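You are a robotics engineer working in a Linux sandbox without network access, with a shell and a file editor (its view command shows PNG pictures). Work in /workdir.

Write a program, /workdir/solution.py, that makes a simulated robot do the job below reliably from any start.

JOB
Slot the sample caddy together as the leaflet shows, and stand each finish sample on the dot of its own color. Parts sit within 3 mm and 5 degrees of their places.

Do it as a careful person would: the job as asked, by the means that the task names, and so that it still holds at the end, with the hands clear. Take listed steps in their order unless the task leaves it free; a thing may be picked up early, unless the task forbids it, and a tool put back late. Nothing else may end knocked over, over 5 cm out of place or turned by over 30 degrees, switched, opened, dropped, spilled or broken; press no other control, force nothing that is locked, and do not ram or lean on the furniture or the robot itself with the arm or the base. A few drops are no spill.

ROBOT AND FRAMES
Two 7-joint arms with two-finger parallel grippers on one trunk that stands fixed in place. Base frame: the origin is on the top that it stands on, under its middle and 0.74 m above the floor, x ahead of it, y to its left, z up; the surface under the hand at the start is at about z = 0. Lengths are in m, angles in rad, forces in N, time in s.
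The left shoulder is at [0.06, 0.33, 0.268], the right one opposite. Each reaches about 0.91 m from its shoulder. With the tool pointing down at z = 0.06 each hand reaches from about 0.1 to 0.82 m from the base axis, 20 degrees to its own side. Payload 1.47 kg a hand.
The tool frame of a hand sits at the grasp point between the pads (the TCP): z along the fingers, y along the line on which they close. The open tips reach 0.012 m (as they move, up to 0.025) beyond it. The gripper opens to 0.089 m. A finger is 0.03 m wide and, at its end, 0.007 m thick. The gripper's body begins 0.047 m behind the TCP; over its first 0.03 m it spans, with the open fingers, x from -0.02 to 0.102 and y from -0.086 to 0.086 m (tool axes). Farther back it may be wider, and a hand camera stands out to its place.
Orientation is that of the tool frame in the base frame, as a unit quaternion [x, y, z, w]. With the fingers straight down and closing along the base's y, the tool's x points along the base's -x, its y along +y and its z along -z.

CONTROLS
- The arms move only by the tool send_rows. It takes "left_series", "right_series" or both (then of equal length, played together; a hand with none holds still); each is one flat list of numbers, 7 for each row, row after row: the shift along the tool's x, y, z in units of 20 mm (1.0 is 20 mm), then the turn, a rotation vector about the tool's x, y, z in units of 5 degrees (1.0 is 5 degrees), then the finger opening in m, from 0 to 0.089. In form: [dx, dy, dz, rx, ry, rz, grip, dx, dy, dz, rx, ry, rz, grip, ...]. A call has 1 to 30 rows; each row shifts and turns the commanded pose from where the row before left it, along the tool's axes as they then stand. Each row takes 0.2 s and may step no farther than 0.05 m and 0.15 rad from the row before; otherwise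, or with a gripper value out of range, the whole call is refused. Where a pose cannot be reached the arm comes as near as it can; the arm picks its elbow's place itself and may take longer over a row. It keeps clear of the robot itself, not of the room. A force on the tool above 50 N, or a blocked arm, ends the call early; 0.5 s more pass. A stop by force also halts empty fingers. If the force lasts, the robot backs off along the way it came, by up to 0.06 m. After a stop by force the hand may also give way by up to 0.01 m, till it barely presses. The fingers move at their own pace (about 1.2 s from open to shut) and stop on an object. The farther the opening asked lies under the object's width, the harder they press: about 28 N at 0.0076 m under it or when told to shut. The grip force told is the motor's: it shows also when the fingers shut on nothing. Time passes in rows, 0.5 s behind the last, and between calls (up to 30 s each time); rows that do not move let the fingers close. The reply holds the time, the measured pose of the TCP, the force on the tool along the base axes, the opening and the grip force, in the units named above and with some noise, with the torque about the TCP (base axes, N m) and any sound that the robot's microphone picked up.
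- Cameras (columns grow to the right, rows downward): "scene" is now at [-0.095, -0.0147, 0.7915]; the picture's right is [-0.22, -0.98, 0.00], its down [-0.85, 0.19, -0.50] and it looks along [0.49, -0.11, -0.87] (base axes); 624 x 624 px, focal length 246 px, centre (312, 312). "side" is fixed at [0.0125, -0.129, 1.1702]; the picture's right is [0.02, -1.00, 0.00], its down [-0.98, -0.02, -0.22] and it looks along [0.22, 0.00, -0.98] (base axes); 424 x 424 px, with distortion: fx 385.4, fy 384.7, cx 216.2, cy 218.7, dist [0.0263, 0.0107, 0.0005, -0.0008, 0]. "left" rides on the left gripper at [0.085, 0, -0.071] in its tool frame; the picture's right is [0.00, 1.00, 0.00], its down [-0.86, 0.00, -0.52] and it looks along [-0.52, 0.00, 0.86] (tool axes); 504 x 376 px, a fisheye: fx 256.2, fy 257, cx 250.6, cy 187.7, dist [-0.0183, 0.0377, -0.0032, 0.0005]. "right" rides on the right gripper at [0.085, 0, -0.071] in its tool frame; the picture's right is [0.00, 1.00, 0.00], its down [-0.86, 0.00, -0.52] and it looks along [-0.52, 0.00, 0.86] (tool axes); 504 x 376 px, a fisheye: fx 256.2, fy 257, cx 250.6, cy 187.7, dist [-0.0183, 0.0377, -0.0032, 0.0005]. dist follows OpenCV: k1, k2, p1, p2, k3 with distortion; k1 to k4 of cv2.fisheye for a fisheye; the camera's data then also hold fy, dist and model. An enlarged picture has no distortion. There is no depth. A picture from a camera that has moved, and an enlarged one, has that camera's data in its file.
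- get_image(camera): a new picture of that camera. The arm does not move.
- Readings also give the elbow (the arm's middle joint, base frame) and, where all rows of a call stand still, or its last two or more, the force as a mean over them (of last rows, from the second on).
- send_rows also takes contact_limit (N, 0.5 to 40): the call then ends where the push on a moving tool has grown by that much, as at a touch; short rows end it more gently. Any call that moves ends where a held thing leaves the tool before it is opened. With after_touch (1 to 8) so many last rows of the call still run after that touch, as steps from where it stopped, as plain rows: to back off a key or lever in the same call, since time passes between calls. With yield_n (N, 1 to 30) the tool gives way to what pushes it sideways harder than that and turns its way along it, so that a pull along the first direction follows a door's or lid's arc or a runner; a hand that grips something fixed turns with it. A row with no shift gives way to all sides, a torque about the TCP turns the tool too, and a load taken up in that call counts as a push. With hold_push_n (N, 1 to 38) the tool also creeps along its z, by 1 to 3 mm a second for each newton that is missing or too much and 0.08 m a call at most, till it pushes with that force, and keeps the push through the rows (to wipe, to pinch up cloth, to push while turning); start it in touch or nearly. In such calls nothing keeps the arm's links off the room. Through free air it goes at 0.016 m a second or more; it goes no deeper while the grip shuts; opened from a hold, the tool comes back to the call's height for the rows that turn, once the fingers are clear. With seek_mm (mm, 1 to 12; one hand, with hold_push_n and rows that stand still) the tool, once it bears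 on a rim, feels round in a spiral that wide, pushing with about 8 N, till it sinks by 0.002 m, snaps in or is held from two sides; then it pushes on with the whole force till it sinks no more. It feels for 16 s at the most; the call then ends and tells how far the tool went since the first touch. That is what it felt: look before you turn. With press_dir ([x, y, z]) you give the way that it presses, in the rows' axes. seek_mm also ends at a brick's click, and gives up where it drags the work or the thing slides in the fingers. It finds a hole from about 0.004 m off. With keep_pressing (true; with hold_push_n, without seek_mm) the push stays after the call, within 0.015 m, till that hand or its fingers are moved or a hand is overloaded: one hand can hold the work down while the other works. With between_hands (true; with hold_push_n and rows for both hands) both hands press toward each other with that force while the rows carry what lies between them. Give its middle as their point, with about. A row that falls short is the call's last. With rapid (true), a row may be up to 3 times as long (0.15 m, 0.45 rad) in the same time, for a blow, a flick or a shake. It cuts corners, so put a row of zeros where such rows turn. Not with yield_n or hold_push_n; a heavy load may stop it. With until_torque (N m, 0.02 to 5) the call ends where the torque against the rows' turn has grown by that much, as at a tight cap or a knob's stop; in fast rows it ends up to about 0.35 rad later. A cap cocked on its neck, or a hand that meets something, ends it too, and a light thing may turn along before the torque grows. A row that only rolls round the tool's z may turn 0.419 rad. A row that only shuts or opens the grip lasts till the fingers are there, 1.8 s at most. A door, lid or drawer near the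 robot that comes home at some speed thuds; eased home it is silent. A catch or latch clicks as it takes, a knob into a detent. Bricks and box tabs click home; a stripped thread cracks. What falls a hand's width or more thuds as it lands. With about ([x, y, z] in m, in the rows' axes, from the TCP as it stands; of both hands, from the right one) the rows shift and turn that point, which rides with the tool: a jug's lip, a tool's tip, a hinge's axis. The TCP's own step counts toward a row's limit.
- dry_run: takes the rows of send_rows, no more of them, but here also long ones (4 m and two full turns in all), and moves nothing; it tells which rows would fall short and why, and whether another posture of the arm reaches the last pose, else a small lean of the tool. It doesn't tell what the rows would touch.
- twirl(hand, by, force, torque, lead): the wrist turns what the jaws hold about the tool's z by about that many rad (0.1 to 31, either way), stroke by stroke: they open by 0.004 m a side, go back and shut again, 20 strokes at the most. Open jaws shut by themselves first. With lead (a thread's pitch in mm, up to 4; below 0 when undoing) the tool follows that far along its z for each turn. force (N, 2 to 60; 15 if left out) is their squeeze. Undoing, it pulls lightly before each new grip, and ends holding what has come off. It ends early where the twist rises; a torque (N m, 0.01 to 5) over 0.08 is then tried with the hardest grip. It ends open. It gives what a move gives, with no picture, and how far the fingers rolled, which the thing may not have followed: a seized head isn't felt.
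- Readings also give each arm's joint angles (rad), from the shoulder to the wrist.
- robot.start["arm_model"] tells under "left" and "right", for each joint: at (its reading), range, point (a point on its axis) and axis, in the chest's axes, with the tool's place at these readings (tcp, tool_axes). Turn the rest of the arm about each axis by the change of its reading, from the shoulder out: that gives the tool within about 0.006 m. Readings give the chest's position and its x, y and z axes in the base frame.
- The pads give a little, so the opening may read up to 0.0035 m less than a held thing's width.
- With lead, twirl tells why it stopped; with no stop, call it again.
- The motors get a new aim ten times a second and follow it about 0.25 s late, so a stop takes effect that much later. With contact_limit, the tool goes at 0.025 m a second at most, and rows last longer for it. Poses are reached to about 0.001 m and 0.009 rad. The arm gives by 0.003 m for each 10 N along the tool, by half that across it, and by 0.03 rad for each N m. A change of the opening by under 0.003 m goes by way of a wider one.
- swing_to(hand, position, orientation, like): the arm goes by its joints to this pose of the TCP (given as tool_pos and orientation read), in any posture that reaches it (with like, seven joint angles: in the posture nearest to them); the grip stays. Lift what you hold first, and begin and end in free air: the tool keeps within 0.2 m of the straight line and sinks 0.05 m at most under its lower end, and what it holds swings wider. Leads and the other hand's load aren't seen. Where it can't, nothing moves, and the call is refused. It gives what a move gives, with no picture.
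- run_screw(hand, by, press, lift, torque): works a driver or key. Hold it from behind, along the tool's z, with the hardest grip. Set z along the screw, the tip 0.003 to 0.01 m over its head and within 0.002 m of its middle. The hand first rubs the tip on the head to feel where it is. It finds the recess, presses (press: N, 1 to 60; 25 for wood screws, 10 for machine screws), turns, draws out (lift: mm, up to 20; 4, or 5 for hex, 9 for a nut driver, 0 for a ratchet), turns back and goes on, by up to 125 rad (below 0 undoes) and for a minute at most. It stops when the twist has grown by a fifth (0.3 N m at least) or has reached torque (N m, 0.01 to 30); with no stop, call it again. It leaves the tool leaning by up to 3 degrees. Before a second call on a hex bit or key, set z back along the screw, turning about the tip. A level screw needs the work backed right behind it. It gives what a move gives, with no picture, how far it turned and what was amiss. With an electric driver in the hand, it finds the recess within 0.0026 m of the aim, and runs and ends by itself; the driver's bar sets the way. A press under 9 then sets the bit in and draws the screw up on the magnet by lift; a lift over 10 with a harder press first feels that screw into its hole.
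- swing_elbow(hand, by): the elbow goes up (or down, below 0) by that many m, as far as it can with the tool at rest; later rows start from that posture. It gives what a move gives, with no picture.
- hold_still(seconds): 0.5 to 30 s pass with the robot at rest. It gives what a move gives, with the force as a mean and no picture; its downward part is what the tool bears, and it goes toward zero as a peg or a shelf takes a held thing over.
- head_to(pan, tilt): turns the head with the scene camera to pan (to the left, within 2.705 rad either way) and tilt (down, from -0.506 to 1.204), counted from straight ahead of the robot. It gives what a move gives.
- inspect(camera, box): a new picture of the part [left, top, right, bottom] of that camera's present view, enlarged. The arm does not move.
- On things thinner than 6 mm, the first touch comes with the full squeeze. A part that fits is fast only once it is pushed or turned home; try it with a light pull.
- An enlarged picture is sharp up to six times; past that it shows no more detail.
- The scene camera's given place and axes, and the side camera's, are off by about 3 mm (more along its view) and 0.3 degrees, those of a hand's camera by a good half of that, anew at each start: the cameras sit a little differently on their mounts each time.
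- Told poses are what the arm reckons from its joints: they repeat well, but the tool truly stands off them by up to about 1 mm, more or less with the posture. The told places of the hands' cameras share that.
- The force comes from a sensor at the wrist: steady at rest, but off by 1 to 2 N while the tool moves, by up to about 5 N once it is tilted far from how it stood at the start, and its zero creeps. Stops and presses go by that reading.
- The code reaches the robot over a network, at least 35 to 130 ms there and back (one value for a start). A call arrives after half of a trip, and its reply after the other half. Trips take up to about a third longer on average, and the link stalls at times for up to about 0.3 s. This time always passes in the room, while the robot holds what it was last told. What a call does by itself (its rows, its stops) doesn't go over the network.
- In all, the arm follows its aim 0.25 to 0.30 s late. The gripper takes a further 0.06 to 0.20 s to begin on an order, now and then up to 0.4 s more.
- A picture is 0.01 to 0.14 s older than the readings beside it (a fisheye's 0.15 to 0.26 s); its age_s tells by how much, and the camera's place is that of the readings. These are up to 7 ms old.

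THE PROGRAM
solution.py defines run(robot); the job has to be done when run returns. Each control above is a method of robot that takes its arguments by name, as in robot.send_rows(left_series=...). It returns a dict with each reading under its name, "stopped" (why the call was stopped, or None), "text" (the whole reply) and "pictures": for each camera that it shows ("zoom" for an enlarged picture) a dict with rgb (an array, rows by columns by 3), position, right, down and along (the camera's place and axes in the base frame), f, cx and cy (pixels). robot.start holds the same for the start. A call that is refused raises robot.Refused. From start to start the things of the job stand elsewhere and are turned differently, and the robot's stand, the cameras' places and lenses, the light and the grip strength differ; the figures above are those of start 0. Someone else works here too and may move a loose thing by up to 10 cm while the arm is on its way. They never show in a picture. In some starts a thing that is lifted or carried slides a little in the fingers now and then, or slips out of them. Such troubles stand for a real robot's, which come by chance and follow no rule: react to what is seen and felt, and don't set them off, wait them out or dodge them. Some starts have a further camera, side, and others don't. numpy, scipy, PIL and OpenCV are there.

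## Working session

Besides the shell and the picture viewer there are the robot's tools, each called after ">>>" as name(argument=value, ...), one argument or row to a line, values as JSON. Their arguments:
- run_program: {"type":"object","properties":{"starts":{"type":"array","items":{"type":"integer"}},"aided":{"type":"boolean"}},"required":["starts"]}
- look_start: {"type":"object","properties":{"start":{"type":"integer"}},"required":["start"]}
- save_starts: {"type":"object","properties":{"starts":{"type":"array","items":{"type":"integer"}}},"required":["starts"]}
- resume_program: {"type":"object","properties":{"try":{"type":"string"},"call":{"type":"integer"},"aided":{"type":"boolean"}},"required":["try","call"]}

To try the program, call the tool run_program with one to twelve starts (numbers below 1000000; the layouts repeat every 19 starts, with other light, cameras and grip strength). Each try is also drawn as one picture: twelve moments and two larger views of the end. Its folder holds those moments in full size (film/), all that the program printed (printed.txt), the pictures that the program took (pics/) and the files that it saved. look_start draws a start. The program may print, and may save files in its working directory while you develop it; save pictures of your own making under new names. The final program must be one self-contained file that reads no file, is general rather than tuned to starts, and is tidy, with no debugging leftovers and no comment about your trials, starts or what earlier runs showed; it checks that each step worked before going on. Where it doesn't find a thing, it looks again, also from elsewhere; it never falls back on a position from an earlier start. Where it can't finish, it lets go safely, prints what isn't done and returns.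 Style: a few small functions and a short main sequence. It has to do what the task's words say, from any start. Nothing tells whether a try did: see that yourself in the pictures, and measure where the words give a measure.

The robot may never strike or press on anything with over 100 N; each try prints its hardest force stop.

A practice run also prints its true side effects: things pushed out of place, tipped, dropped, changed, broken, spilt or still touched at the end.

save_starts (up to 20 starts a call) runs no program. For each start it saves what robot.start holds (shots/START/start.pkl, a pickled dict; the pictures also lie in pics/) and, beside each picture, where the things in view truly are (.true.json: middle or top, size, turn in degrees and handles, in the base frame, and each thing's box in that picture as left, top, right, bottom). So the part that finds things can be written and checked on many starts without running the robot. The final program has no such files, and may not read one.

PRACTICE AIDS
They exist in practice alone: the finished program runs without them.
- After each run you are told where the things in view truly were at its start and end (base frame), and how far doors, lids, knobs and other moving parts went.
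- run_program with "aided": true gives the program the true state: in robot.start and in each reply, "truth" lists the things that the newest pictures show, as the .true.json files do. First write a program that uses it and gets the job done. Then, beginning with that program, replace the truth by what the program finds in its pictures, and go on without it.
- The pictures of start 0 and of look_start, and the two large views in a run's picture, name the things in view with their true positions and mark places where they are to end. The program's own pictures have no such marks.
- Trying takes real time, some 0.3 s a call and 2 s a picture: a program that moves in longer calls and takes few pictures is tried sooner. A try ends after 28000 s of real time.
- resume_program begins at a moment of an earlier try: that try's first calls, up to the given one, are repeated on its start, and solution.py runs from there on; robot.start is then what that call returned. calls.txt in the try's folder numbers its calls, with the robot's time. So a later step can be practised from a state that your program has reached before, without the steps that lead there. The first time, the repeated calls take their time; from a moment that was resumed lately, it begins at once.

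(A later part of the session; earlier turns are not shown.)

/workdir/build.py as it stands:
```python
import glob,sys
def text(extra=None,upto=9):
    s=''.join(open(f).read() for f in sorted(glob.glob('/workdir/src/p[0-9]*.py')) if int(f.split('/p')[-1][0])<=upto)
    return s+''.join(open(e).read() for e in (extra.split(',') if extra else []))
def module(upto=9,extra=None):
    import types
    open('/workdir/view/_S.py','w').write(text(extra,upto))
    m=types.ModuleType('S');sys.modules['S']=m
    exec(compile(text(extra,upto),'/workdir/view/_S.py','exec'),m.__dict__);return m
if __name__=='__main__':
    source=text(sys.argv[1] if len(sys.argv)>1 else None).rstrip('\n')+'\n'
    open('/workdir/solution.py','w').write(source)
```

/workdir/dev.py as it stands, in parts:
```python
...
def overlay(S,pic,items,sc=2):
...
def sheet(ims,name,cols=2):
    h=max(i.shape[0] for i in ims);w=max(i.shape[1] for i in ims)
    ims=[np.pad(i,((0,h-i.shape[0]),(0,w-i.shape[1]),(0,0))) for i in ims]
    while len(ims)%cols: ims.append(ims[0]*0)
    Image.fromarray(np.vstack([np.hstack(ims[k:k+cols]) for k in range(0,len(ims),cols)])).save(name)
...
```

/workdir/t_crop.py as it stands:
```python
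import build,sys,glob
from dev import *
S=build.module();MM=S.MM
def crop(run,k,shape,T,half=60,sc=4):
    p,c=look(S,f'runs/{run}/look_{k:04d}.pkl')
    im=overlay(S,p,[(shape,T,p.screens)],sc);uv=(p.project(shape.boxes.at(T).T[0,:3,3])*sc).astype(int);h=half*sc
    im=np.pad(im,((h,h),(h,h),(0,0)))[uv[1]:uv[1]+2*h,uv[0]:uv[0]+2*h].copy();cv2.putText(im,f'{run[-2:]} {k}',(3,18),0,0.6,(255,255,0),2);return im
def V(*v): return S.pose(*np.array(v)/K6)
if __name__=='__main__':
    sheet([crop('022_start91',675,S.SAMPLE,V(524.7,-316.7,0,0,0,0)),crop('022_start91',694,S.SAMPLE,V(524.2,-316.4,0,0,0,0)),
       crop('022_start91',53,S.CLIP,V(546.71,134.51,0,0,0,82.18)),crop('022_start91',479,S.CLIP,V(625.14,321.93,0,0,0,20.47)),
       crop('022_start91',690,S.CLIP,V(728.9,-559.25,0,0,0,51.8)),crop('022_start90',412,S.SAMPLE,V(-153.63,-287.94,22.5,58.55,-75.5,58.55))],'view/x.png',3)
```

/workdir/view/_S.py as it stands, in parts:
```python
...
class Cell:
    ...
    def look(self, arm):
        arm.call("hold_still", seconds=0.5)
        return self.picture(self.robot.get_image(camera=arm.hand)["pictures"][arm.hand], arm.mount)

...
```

View /workdir/view/x.png

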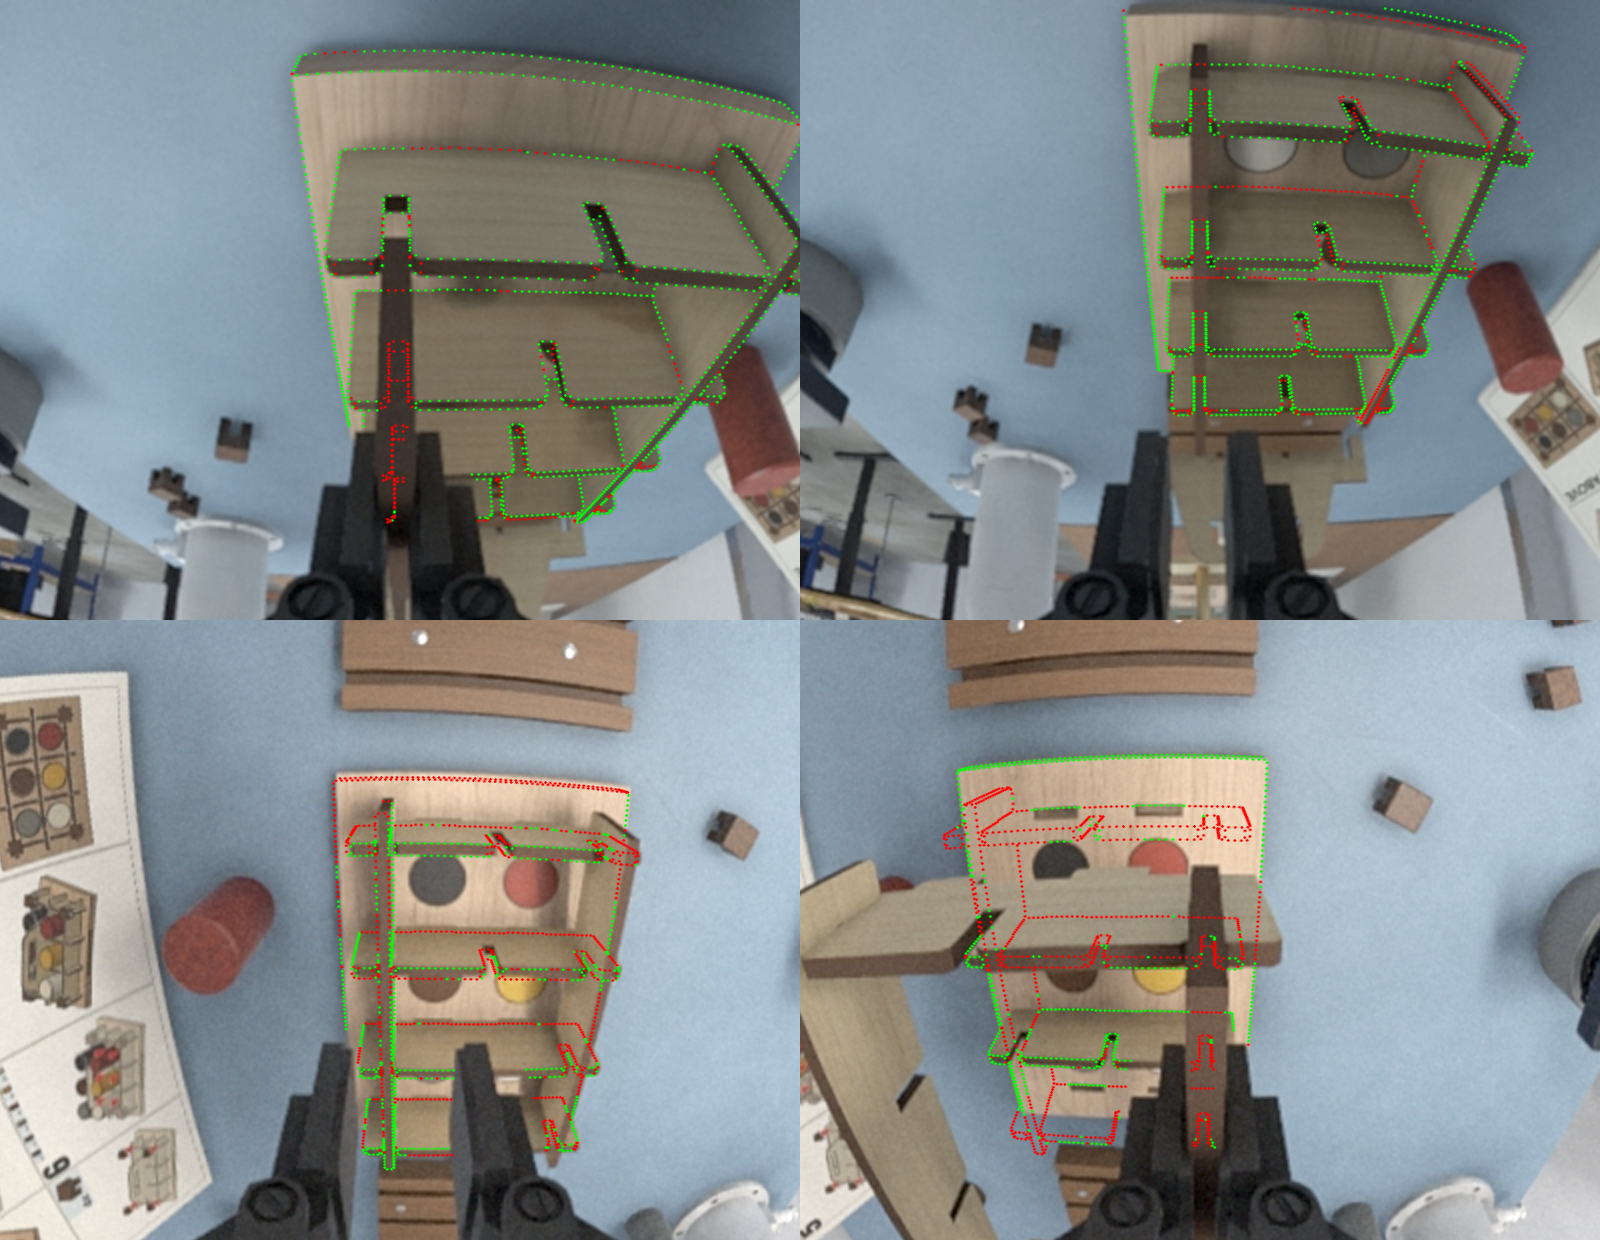

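```bash
cd /workdir && grep -h -E "refine measure_held (long|handle)" runs/02[1-6]*/log.txt | sed -e 's/.*measure_held //' -e 's/\[[^]]*\] share/share/' -e 's/[][]/ /g' | awk '{n++; r=$NF; y=$(NF-4); s+=r*r; if (r>0.35||r<-0.35) print} END {print n, sqrt(s/n)}' | head -40; cat > t_y.py <<'E'
from t_crop import *
ims=[]
for T in (V(296.26,14.94,78.25,-1.12,-0.94,-97.35),):
  for k in (189,190):
    p,c=look(S,f'runs/026_start107/look_{k:04d}.pkl');im=overlay(S,p,[(S.LONG_SIDE,T,p.screens)],4 if k==189 else 2);ims.append(im[400:1400,700:1300] if k==189 else im)
sheet(ims,'view/x.png',2)
E
python3 t_y.py
```

```text
long side share 0.83 shown 0.82 close 0.70 moved  -0.01  0.16  0.   -0.17  0.01 -0.59 
long side share 0.90 shown 0.88 close 0.75 moved  -0.02  0.18 -0.01  0.08 -0.02  0.41 
long side share 0.89 shown 0.87 close 0.72 moved  -0.01  0.21 -0.    0.06  0.    0.43 
long side share 0.93 shown 0.87 close 0.77 moved  -0.01  0.69  0.01  0.05  0.    0.37 
long side share 0.87 shown 0.89 close 0.70 moved  -0.02  0.74  0.01  0.05 -0.    0.4  
long side share 0.90 shown 0.86 close 0.79 moved  -0.   -0.35 -0.    0.04  0.   -0.4  
long side share 0.89 shown 0.83 close 0.80 moved  -0.01 -0.48 -0.01 -0.02  0.   -0.44 
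long side share 0.86 shown 0.86 close 0.74 moved  -0.01 -0.28  0.   -0.15 -0.01 -0.65 
long side share 0.80 shown 0.80 close 0.67 moved  -0.01 -0.05 -0.   -0.19 -0.   -0.54 
long side share 0.67 shown 0.87 close 0.61 moved  -0.02 -0.75 -0.   -0.25 -0.01 -0.58 
long side share 0.77 shown 0.83 close 0.64 moved  -0.02 -0.57 -0.01 -0.19 -0.01 -0.49 
long side share 0.70 shown 0.88 close 0.66 moved  -0.01 -0.37  0.   -0.07  0.01 -0.4  
long side share 0.91 shown 0.83 close 0.77 moved  -0.01 -0.83  0.    0.    0.01 -0.4  
long side share 0.88 shown 0.88 close 0.78 moved  -0.   -0.87 -0.   -0.03  0.01 -0.42 
long side share 0.94 shown 0.88 close 0.80 moved  -0.02 -0.99  0.01 -0.01 -0.01 -0.57 
long side share 0.77 shown 0.86 close 0.64 moved  -0.01 -1.16  0.    0.02 -0.   -0.65 
long side share 0.74 shown 0.86 close 0.60 moved   0.04  0.1   0.02 -0.12  0.02 -0.39 
long side share 0.79 shown 0.85 close 0.65 moved  -0.01 -0.59  0.   -0.15 -0.   -0.66 
216 0.192705
```

View /workdir/view/x.png

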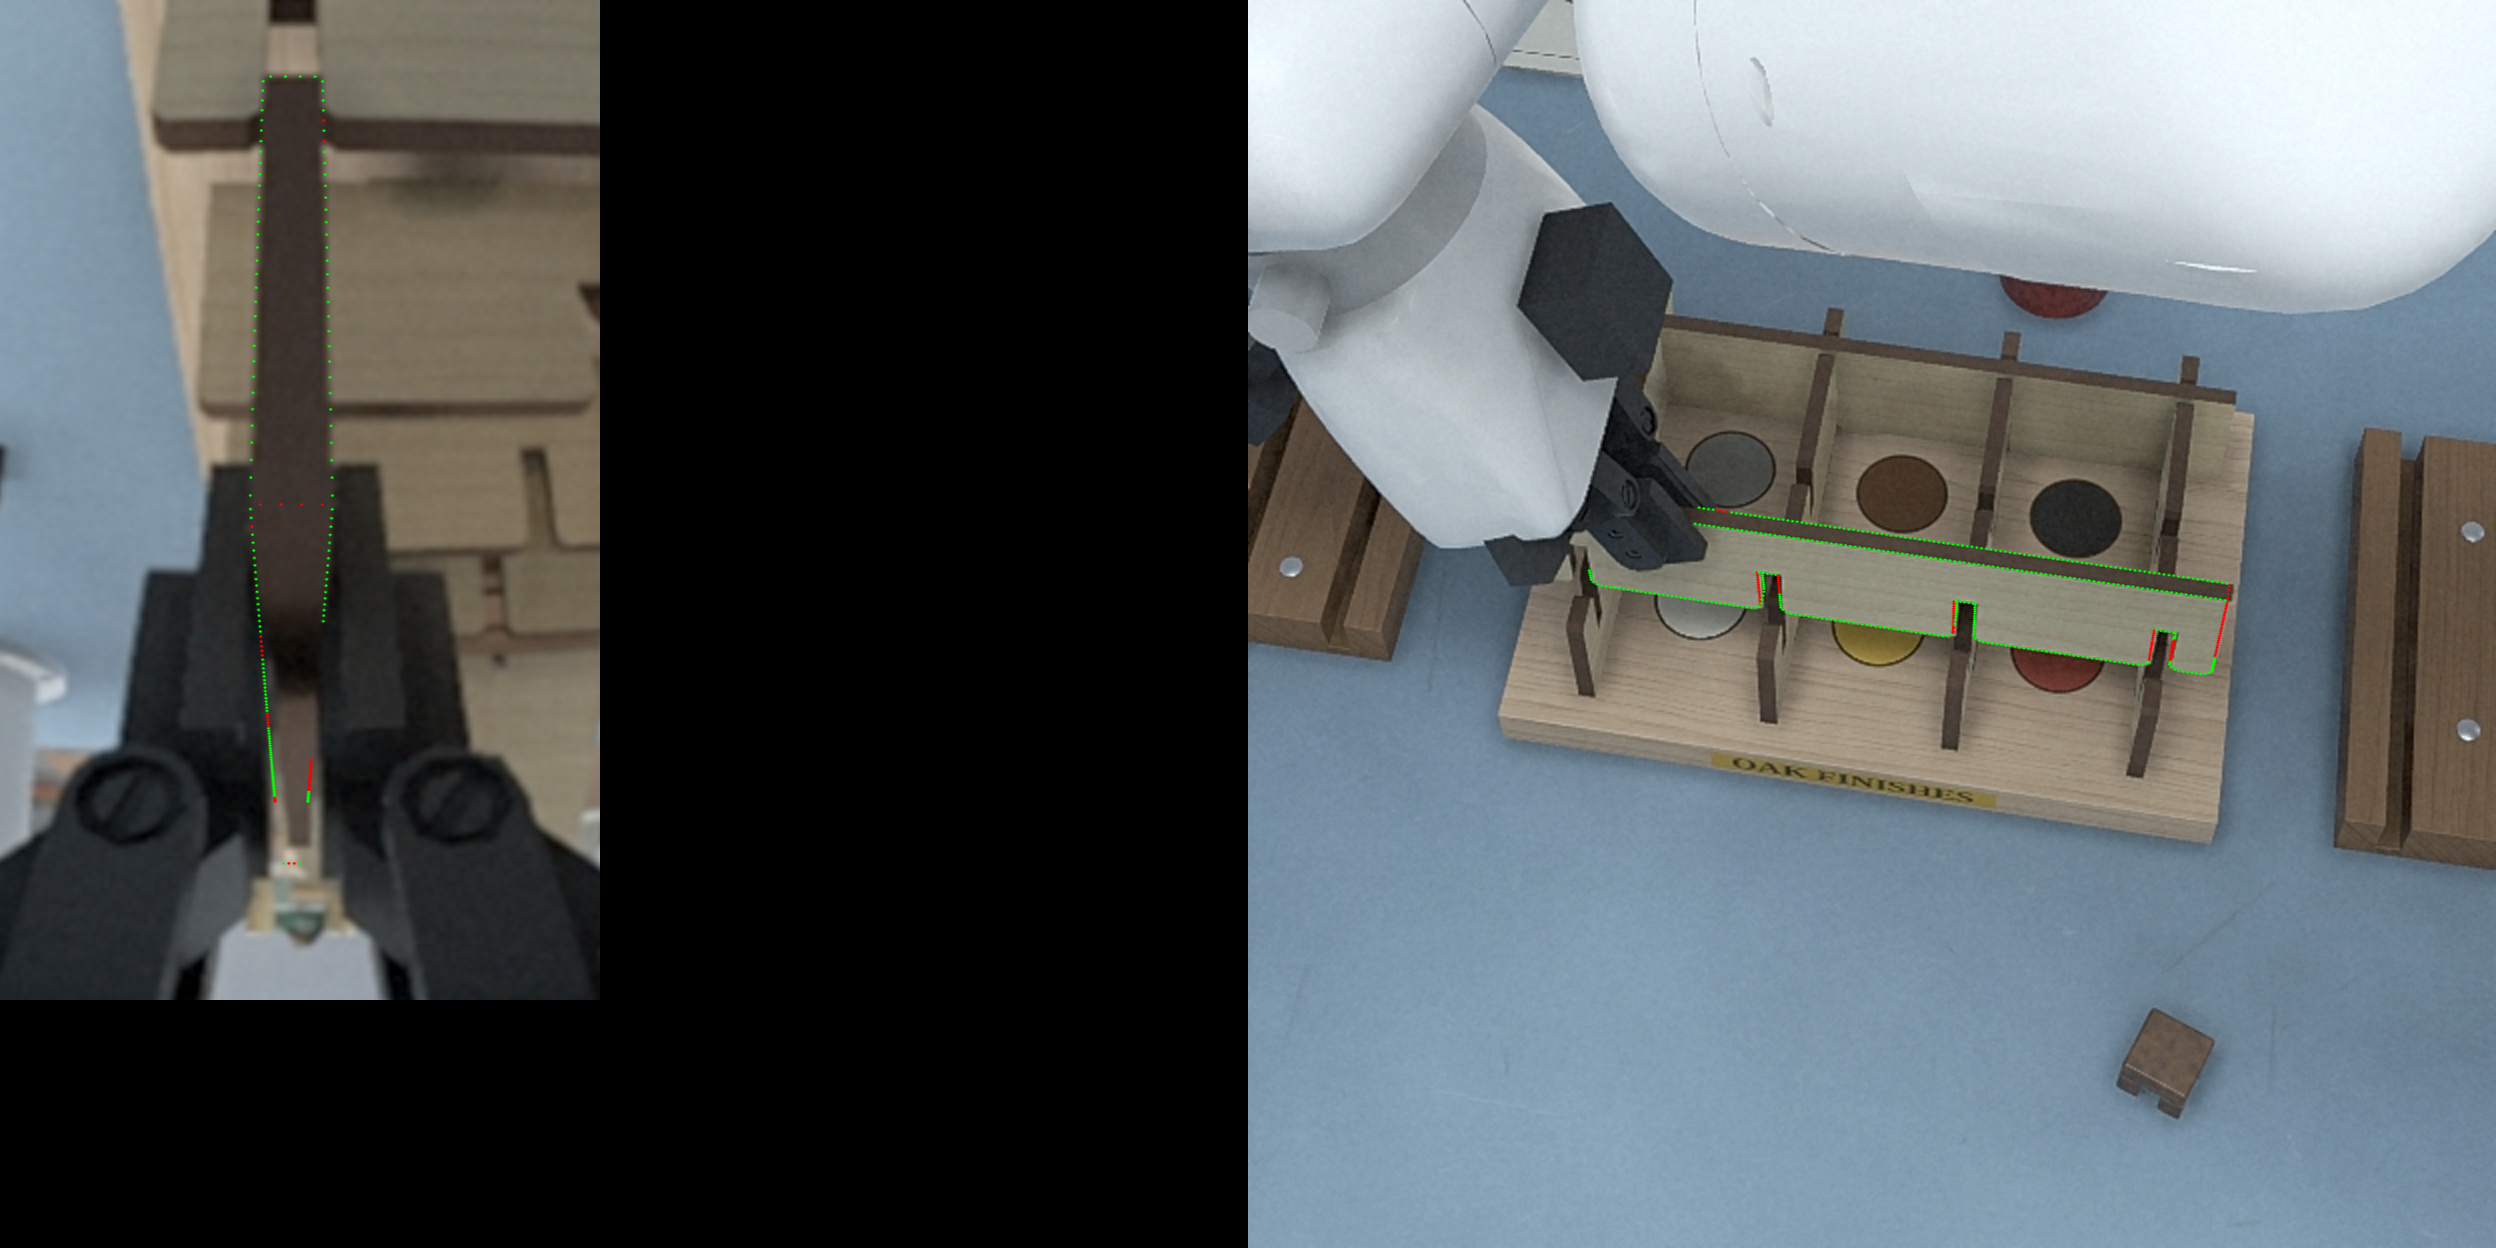

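```bash
cd /workdir && cat build.py ed.py && wc -l src/*.py && cat src/p6_work.py
```

```text
import glob,sys
def text(extra=None,upto=9):
    s=''.join(open(f).read() for f in sorted(glob.glob('/workdir/src/p[0-9]*.py')) if int(f.split('/p')[-1][0])<=upto)
    return s+''.join(open(e).read() for e in (extra.split(',') if extra else []))
def module(upto=9,extra=None):
    import types
    open('/workdir/view/_S.py','w').write(text(extra,upto))
    m=types.ModuleType('S');sys.modules['S']=m
    exec(compile(text(extra,upto),'/workdir/view/_S.py','exec'),m.__dict__);return m
if __name__=='__main__':
    source=text(sys.argv[1] if len(sys.argv)>1 else None).rstrip('\n')+'\n'
    open('/workdir/solution.py','w').write(source)
def sub(path, old, new, count=1):
    s=open(path).read()
    assert s.count(old)>=1,(path,old)
    open(path,'w').write(s.replace(old,new,count))
def between(path, a, b, new):
    s=open(path).read()
    i=s.index(a); j=s.index(b,i) if b else len(s)
    open(path,'w').write(s[:i]+new+s[j:])
import glob
P1,P2,P3,P4,P5,P6,P7=(sorted(glob.glob('/workdir/src/p%d_*.py'%k))[0] for k in range(1,8))
  310 src/p1_geometry.py
  202 src/p2_vision.py
  253 src/p3_arm.py
  123 src/p4_bench.py
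  237 src/p5_cell.py
  305 src/p6_work.py
  140 src/p7_job.py
 1570 total


# ---------------------------------------------------------------- planning a grip

@dataclass
class Grip:
    """The tool's pose in a thing's frame, the thing's width between the pads, and the opening to take it with."""
    T: np.ndarray
    width: float
    opening: float
    cost: float = 0.0

    @property
    def release(self):
        return min(self.width + 7 * MM, self.opening)


def grips(width, opening, rows, frames=pose()[None]):
    """Grips, best first, from rows of the finger tips' x and z and the tool's lean in each frame (mm and degrees)."""
    tool = DOWN @ pose(z=-tip_reach(width * MM))
    return [Grip(frame @ pose(x * MM, 0, z * MM, ry=lean * DEG) @ tool, width * MM, opening * MM, 2 * rank ** 0.8)
            for rank, (x, z, lean) in enumerate(rows) for frame in frames]


@dataclass
class Handling:
    """How high above its seat a kind of part can first touch and is past all rims, and its grips in each attitude.

    The first grip of a thing on its side is the one that serves best to stand it up."""
    entry: float
    inside: float
    grips: list


LEANS = (0, 15, -15, 30, -30, 45, -45)
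CUBE_GRIPS = [(0, 14, lean) for lean in LEANS[:5]] + [(x, 14, lean) for x in (7, -7) for lean in LEANS]
FALLEN_CUBE_GRIPS = [(-4, 11.5, -35), (0, 15.5, 55), (15, 14, 0), (-15, 14, 0)] + CUBE_GRIPS
ROLLER_GRIPS = [(-8, 14.5, -35), (8, 17.5, 55)] + [(x, 14, lean) for x in (0, 25, -25) for lean in LEANS[:5]]
HANDLING = {
    DIVIDER: Handling(0.01, 0.005, [grips(6, 24, [(0, 20, 0), (0, 22, -15), (0, 22, 15)])]),
    LONG_SIDE: Handling(0.05, 0.005, [grips(6, 24, [(-64, 22, 0), (-64, 33, -25), (-67, 32, -20), (-70, 32, -15),
                                                    (-72, 33, -10)])]),
    HANDLE: Handling(0.05, 0.005, [grips(6, 24, [(-25, 95, 0), (-10, 97, -15)])]),
    CLIP: Handling(0.012, 0.006, [grips(23, 33, CUBE_GRIPS),
                                  grips(23, 33, FALLEN_CUBE_GRIPS, inv(ATTITUDES[CLIP][1]) @ CLIP.turns),
                                  grips(23, 33, FALLEN_CUBE_GRIPS, [inv(ATTITUDES[CLIP][2])])]),
    SAMPLE: Handling(0.06, 0.02, [grips(45, 55, [(0, 63, lean) for lean in LEANS]),
                                  grips(45, 55, ROLLER_GRIPS, [inv(ATTITUDES[SAMPLE][1])])
                                  + grips(80, 89, [(0, 0, 0)], [pose(z=0.04) @ UPRIGHT])])}


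@dataclass
class Way:
    """How an arm gets to a grip of a thing at T: from a posture at hovering height down a straight line."""
    cost: float
    thing: Thing = None
    arm: Arm = None
    grip: Grip = None
    T: np.ndarray = None
    posture: np.ndarray = None
    seats: np.ndarray = None

    @property
    def back(self):
        return upward(self.thing.shape, self.T, self.grip.T)

    def tool(self, height=0.0):
        """The tool's pose at that height above the grip, on this way to the thing as it was last measured."""
        return shifted(self.thing.T @ self.grip.T, height * self.back)


def upward(shape, poses, grip):
    """The way back from a grip, for each m of height: along the tool for a thing on the mat, else straight up."""
    along = (poses @ grip)[..., :3, 2]
    return np.where(shape.boxes.at(poses).lowest()[..., None] < 3 * MM, along / along[..., 2:], [0, 0, 1])


def shifted(T, shift):
    return pose(*np.moveaxis(shift, -1, 0)) @ T


def ways_in(cell, arm, thing, poses, grip):
    """For a thing at each of the poses, the tool's way from hovering height to the grip, and the room left on it."""
    hand, tools = arm.hand_boxes(grip.opening), poses @ grip.T
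    rise = HOVER - np.minimum(thing.shape.boxes.at(poses).lowest(), hand.at(tools).lowest())
    paths = shifted(tools[:, None], (upward(thing.shape, poses, grip.T) * rise[:, None])[:, None] * np.linspace([1], [0], 9))
    gaps = hand.at(paths.reshape(-1, 4, 4)).gap(cell.obstacles(arm, but=thing))
    return paths, gaps.reshape(len(paths), -1).min(1)


def best_way(cell, arm, thing, poses, grip):
    """The best of those ways, chosen more freely after setbacks; its cost is infinite where there is none."""
    poses = poses[((poses @ grip.T)[:, 2, 2] < -0.5) & (abs((poses @ grip.T)[:, 2, 1]) < 0.3)]
    if not len(poses):
        return Way(np.inf)
    paths, gaps = ways_in(cell, arm, thing, poses, grip)
    free, hand = np.flatnonzero(gaps > 0.5 * MM), arm.hand_boxes(grip.opening)
    if not len(free):
        return Way(np.inf)
    q, cost = arm.postures_for(paths[free], hand, cell.obstacles(arm, but=thing))
    aloof = hand.at(paths[free].reshape(-1, 4, 4)).gap(cell.room(arm) + arm.balls[arm.link < 1])
    cost += 0.01 / gaps[free] + np.interp(aloof.reshape(len(free), -1).min(1), [0.008, 0.02, 0.028], [80, 8, 0])
    cost += RANDOM.uniform(0, 4 * cell.setbacks, len(free))
    return Way(cost.min(), thing, arm, grip, poses[free[cost.argmin()]], q[cost.argmin()])


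def plan(cell, thing, seats):
    """The best way to take a thing so that it can be put at one of the seats (in the base's frame)."""
    best = Way(np.inf)
    for grip in HANDLING[thing.shape].grips[thing.tipped]:
        for arm in cell.arms:
            way = best_way(cell, arm, thing, thing.T @ thing.shape.turns, grip)
            if way.cost < best.cost:
                way.cost += best_way(cell, arm, thing, cell.base.T @ seats, replace(grip, opening=grip.release)).cost
                way.cost += grip.cost + (arm not in cell.out)
                best = min(best, way, key=lambda way: way.cost)
        if best.cost < grip.cost + 14:
            break
    return replace(best, seats=seats)


# ---------------------------------------------------------------- taking and placing

def measure(cell, pictures, thing, span):
    """Fit a thing that should lie within `span` of where it was last seen; else it is no longer known."""
    place, turn = pose(*thing.middle, rz=heading(thing.T)), 12 * DEG * (thing.shape is CLIP or thing.tipped)
    if thing.shape in BOARDS:
        near, spread = grid(x=(4 * span, 2 * MM), y=(span, 2 * MM), rx=(8 * DEG, 2 * DEG)), doubt(3, 3, 0.3, 1, 0.2, 1)
    else:
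        near, spread = grid(x=(span, 2 * MM), y=(span, 2 * MM), rz=(turn, 6 * DEG)), rest_doubt(thing, 3, 5, slack=0.2)
    views = [cell.view(picture, but=thing) for picture in pictures]
    fit = track(views, thing.shape, thing.T, place @ near @ inv(place) @ thing.T, spread)
    if fit.score < 0.6:
        cell.loose.remove(thing)
        cell.scan(pictures[-1])
        raise Failed(f"the {thing.shape.name} is not where it was")
    thing.T = fit.T
    if thing.shape is CLIP and (seen := clip_attitude(*views[-1], thing))[:3, 2] @ thing.T[:3, 2] < 0.7:
        thing.T = seen
        raise Failed("the corner clip lies on another face")


def feel(arm, *targets):
    """Go gently through free air."""
    if arm.move(*targets, contact_limit=6) or apart(arm.tool, targets[-1]) > 3 * MM:
        raise Failed(f"the {arm.hand} hand is held up on its way")


def rise(arm, back):
    """Draw the hand back to hovering height, along `back`."""
    height = HOVER - arm.hand_boxes(arm.gap, arm.load).at(arm.aim).lowest()
    if height > 5 * MM:
        arm.move(shifted(arm.aim, back * height))


def holds(way):
    return abs(way.arm.gap - way.grip.width) < 3 * MM


def between_pads(T, nominal):
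    """A held thing's pose T in the tool's frame, as far as flat pads let it differ from the nominal one."""
    return pose(*vector(T @ inv(nominal)) * [1, 0, 1, 0, 1, 0]) @ nominal


def take(cell, way):
    """Measure a thing from above, a board also from one side, then take it and lift it."""
    arm, thing = way.arm, way.thing
    thing.T = way.T
    cell.travel(arm, way.posture)
    hover = arm.aim
    aside = 0.1 * np.sign((inv(hover) @ cell.base.T)[1, 3]) * (thing.shape in BOARDS)
    arm.move(hover @ pose(y=aside), opening=way.grip.opening)
    pictures = [cell.look(arm)]
    measure(cell, pictures, thing, 0.01)
    cell.scan(pictures[0])
    if ways_in(cell, arm, thing, thing.T[None], way.grip)[1] < 0:
        raise Failed(f"something is in the way of the {thing.shape.name}")
    if aside:
        arm.move(hover)
    try:
        feel(arm, way.tool(0.045))
        measure(cell, pictures + [cell.look(arm)], thing, 0.004)
        feel(arm, way.tool(0.04), way.tool())
        arm.move(opening=0)
        if not holds(way):
            arm.move(opening=way.grip.opening)
            raise Failed(f"the fingers did not close on the {thing.shape.name}")
        arm.load = Thing(thing.shape, between_pads(inv(arm.tool) @ thing.T, inv(way.grip.T)))
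        cell.loose.remove(thing)
    finally:
        rise(arm, way.back)


def corners_apart(shape, A, B):
    return norm(apply(A, core(shape, 1)) - apply(B, core(shape, 1)), axis=1).max()


def measure_held(arm, pictures):
    """The held thing's pose in the tool's frame. The two pictures tell whether it has slid in the fingers."""
    shape, held, tool = arm.load.shape, arm.load.T, pictures[0].T @ inv(arm.camera @ arm.mount)
    views = [(picture, picture.screens) for picture in pictures]
    if shape in BOARDS:
        slides = pose(z=0.02) @ grid(x=(0.01, 0.002), z=(0.022, 0.002), ry=(18 * DEG, 1.5 * DEG)) @ pose(z=-0.02)
        fit = track(views, shape, tool @ held, tool @ slides @ held, doubt(1.5, 0.5, 1.5, 0.4, 1.5, 0.4))
    else:
        slides = pose(z=-0.008) @ grid(z=(0.008, 0.001))
        fit = track(views, shape, tool @ held, slides @ tool @ held, doubt(0, 0.5, 1.5, 0.4, 0, 0.4))
    if fit.share < 0.5 and shape in BOARDS:
        raise Failed(f"the {shape.name} is not seen well in the fingers")
    seen = between_pads(inv(tool) @ fit.T, held)
    if fit.share > 0.72 and corners_apart(shape, seen, held) > 3 * MM:
        arm.load.T = seen
    return inv(tool) @ refine(views[:1], shape, tool @ arm.load.T, doubt(0.1, 0.5, 0.05, 0.4, 0.05, 0.4), 1.5 * MM).T


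def line_up(cell, way, seat):
    """The tool pose that puts the held thing at the seat; the caddy is measured in the same picture as the thing."""
    arm, before = way.arm, cell.base.T
    pictures, base = cell.look_twice(arm, arm.tool @ arm.load.T)
    if not holds(way):
        raise Failed(f"the {arm.load.shape.name} has left the fingers")
    grip, goal = replace(way.grip, T=inv(measure_held(arm, pictures))), base @ seat
    if apart(goal, before @ seat) > 0.015:
        raise Failed("the caddy has been moved")
    if ways_in(cell, arm, arm.load, goal[None], grip)[1] < -2 * MM:
        raise Failed(f"the {arm.load.shape.name} is held too badly to be put in")
    return goal @ grip.T


def lower(way, home):
    """Lower the held thing to its seat; where it stays on a rim, feel round for the way in."""
    arm, shape, how = way.arm, way.thing.shape, HANDLING[way.thing.shape]

    def is_above(height):
        return arm.tool[2, 3] - home[2, 3] > height and holds(way)

    arm.move(pose(z=how.entry + 0.002) @ home, pose(z=-0.006) @ home, contact_limit=8)
    if is_above(2.5 * MM):
        arm.press(15)
    if is_above(how.inside):
        arm.press(1, seek_mm=3)
    lag = (home - arm.tool)[:2, 3]
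    if shape is SAMPLE and not is_above(how.inside) and norm(lag) > 0.8 * MM:
        arm.move(pose(z=0.005) @ arm.aim, pose(*lag, 0.005) @ arm.aim)
        arm.move(pose(z=-0.011) @ arm.aim, contact_limit=8)
    if is_above(how.inside) or not holds(way):
        raise Failed(f"the {shape.name} does not go in")


def let_go(cell, way):
    way.arm.move(opening=way.grip.release)
    way.arm.load = None
    cell.loose.append(way.thing)


def put(cell, taken):
    """Carry the held thing over one of its seats, line it up, push it home and let go.

    A thing that slips out above its seat is first looked for in that seat, like one that was put there."""
    arm, thing = taken.arm, taken.thing
    if not holds(taken):
        raise Failed(f"the {thing.shape.name} has left the fingers")
    way = best_way(cell, arm, thing, cell.base.T @ taken.seats, replace(taken.grip, opening=taken.grip.release))
    if np.isinf(way.cost):
        raise Failed(f"the {thing.shape.name} cannot be brought to its place")
    cell.travel(arm, way.posture)
    seat = inv(cell.base.T) @ way.T
    try:
        feel(arm, shifted(line_up(cell, way, seat), (HANDLING[thing.shape].entry + 0.006) * way.back))
        lower(way, line_up(cell, way, seat))
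    except Failed:
        if holds(way):
            rise(arm, way.back)
            raise
        cell.rests = STANDING + FALLEN
    thing.T = cell.base.T @ seat
    let_go(cell, way)
    rise(arm, way.back)


def put_back(cell, way):
    """Set the held thing down where it was taken from or, with no way back, right below the hand."""
    arm = way.arm
    with suppress(Failed):
        cell.travel(arm, way.posture)
        feel(arm, way.tool(0.08), way.tool(0.003))
    if holds(way):
        arm.move(pose(z=-0.004 - arm.load.boxes.at(arm.aim).lowest()) @ arm.aim, contact_limit=6)
    let_go(cell, way)
    rise(arm, way.back)


def carry(cell, way):
    """Take a thing and put it at one of its seats. If that fails, it is put back, or looked for if it has fallen."""
    take(cell, way)
    try:
        retry(4, put, cell, way)
    except Failed:
        if holds(way):
            put_back(cell, way)
        else:
            way.arm.load = None
            cell.loose.insert(0, way.thing)
            cell.rests = STANDING + FALLEN
        raise
```

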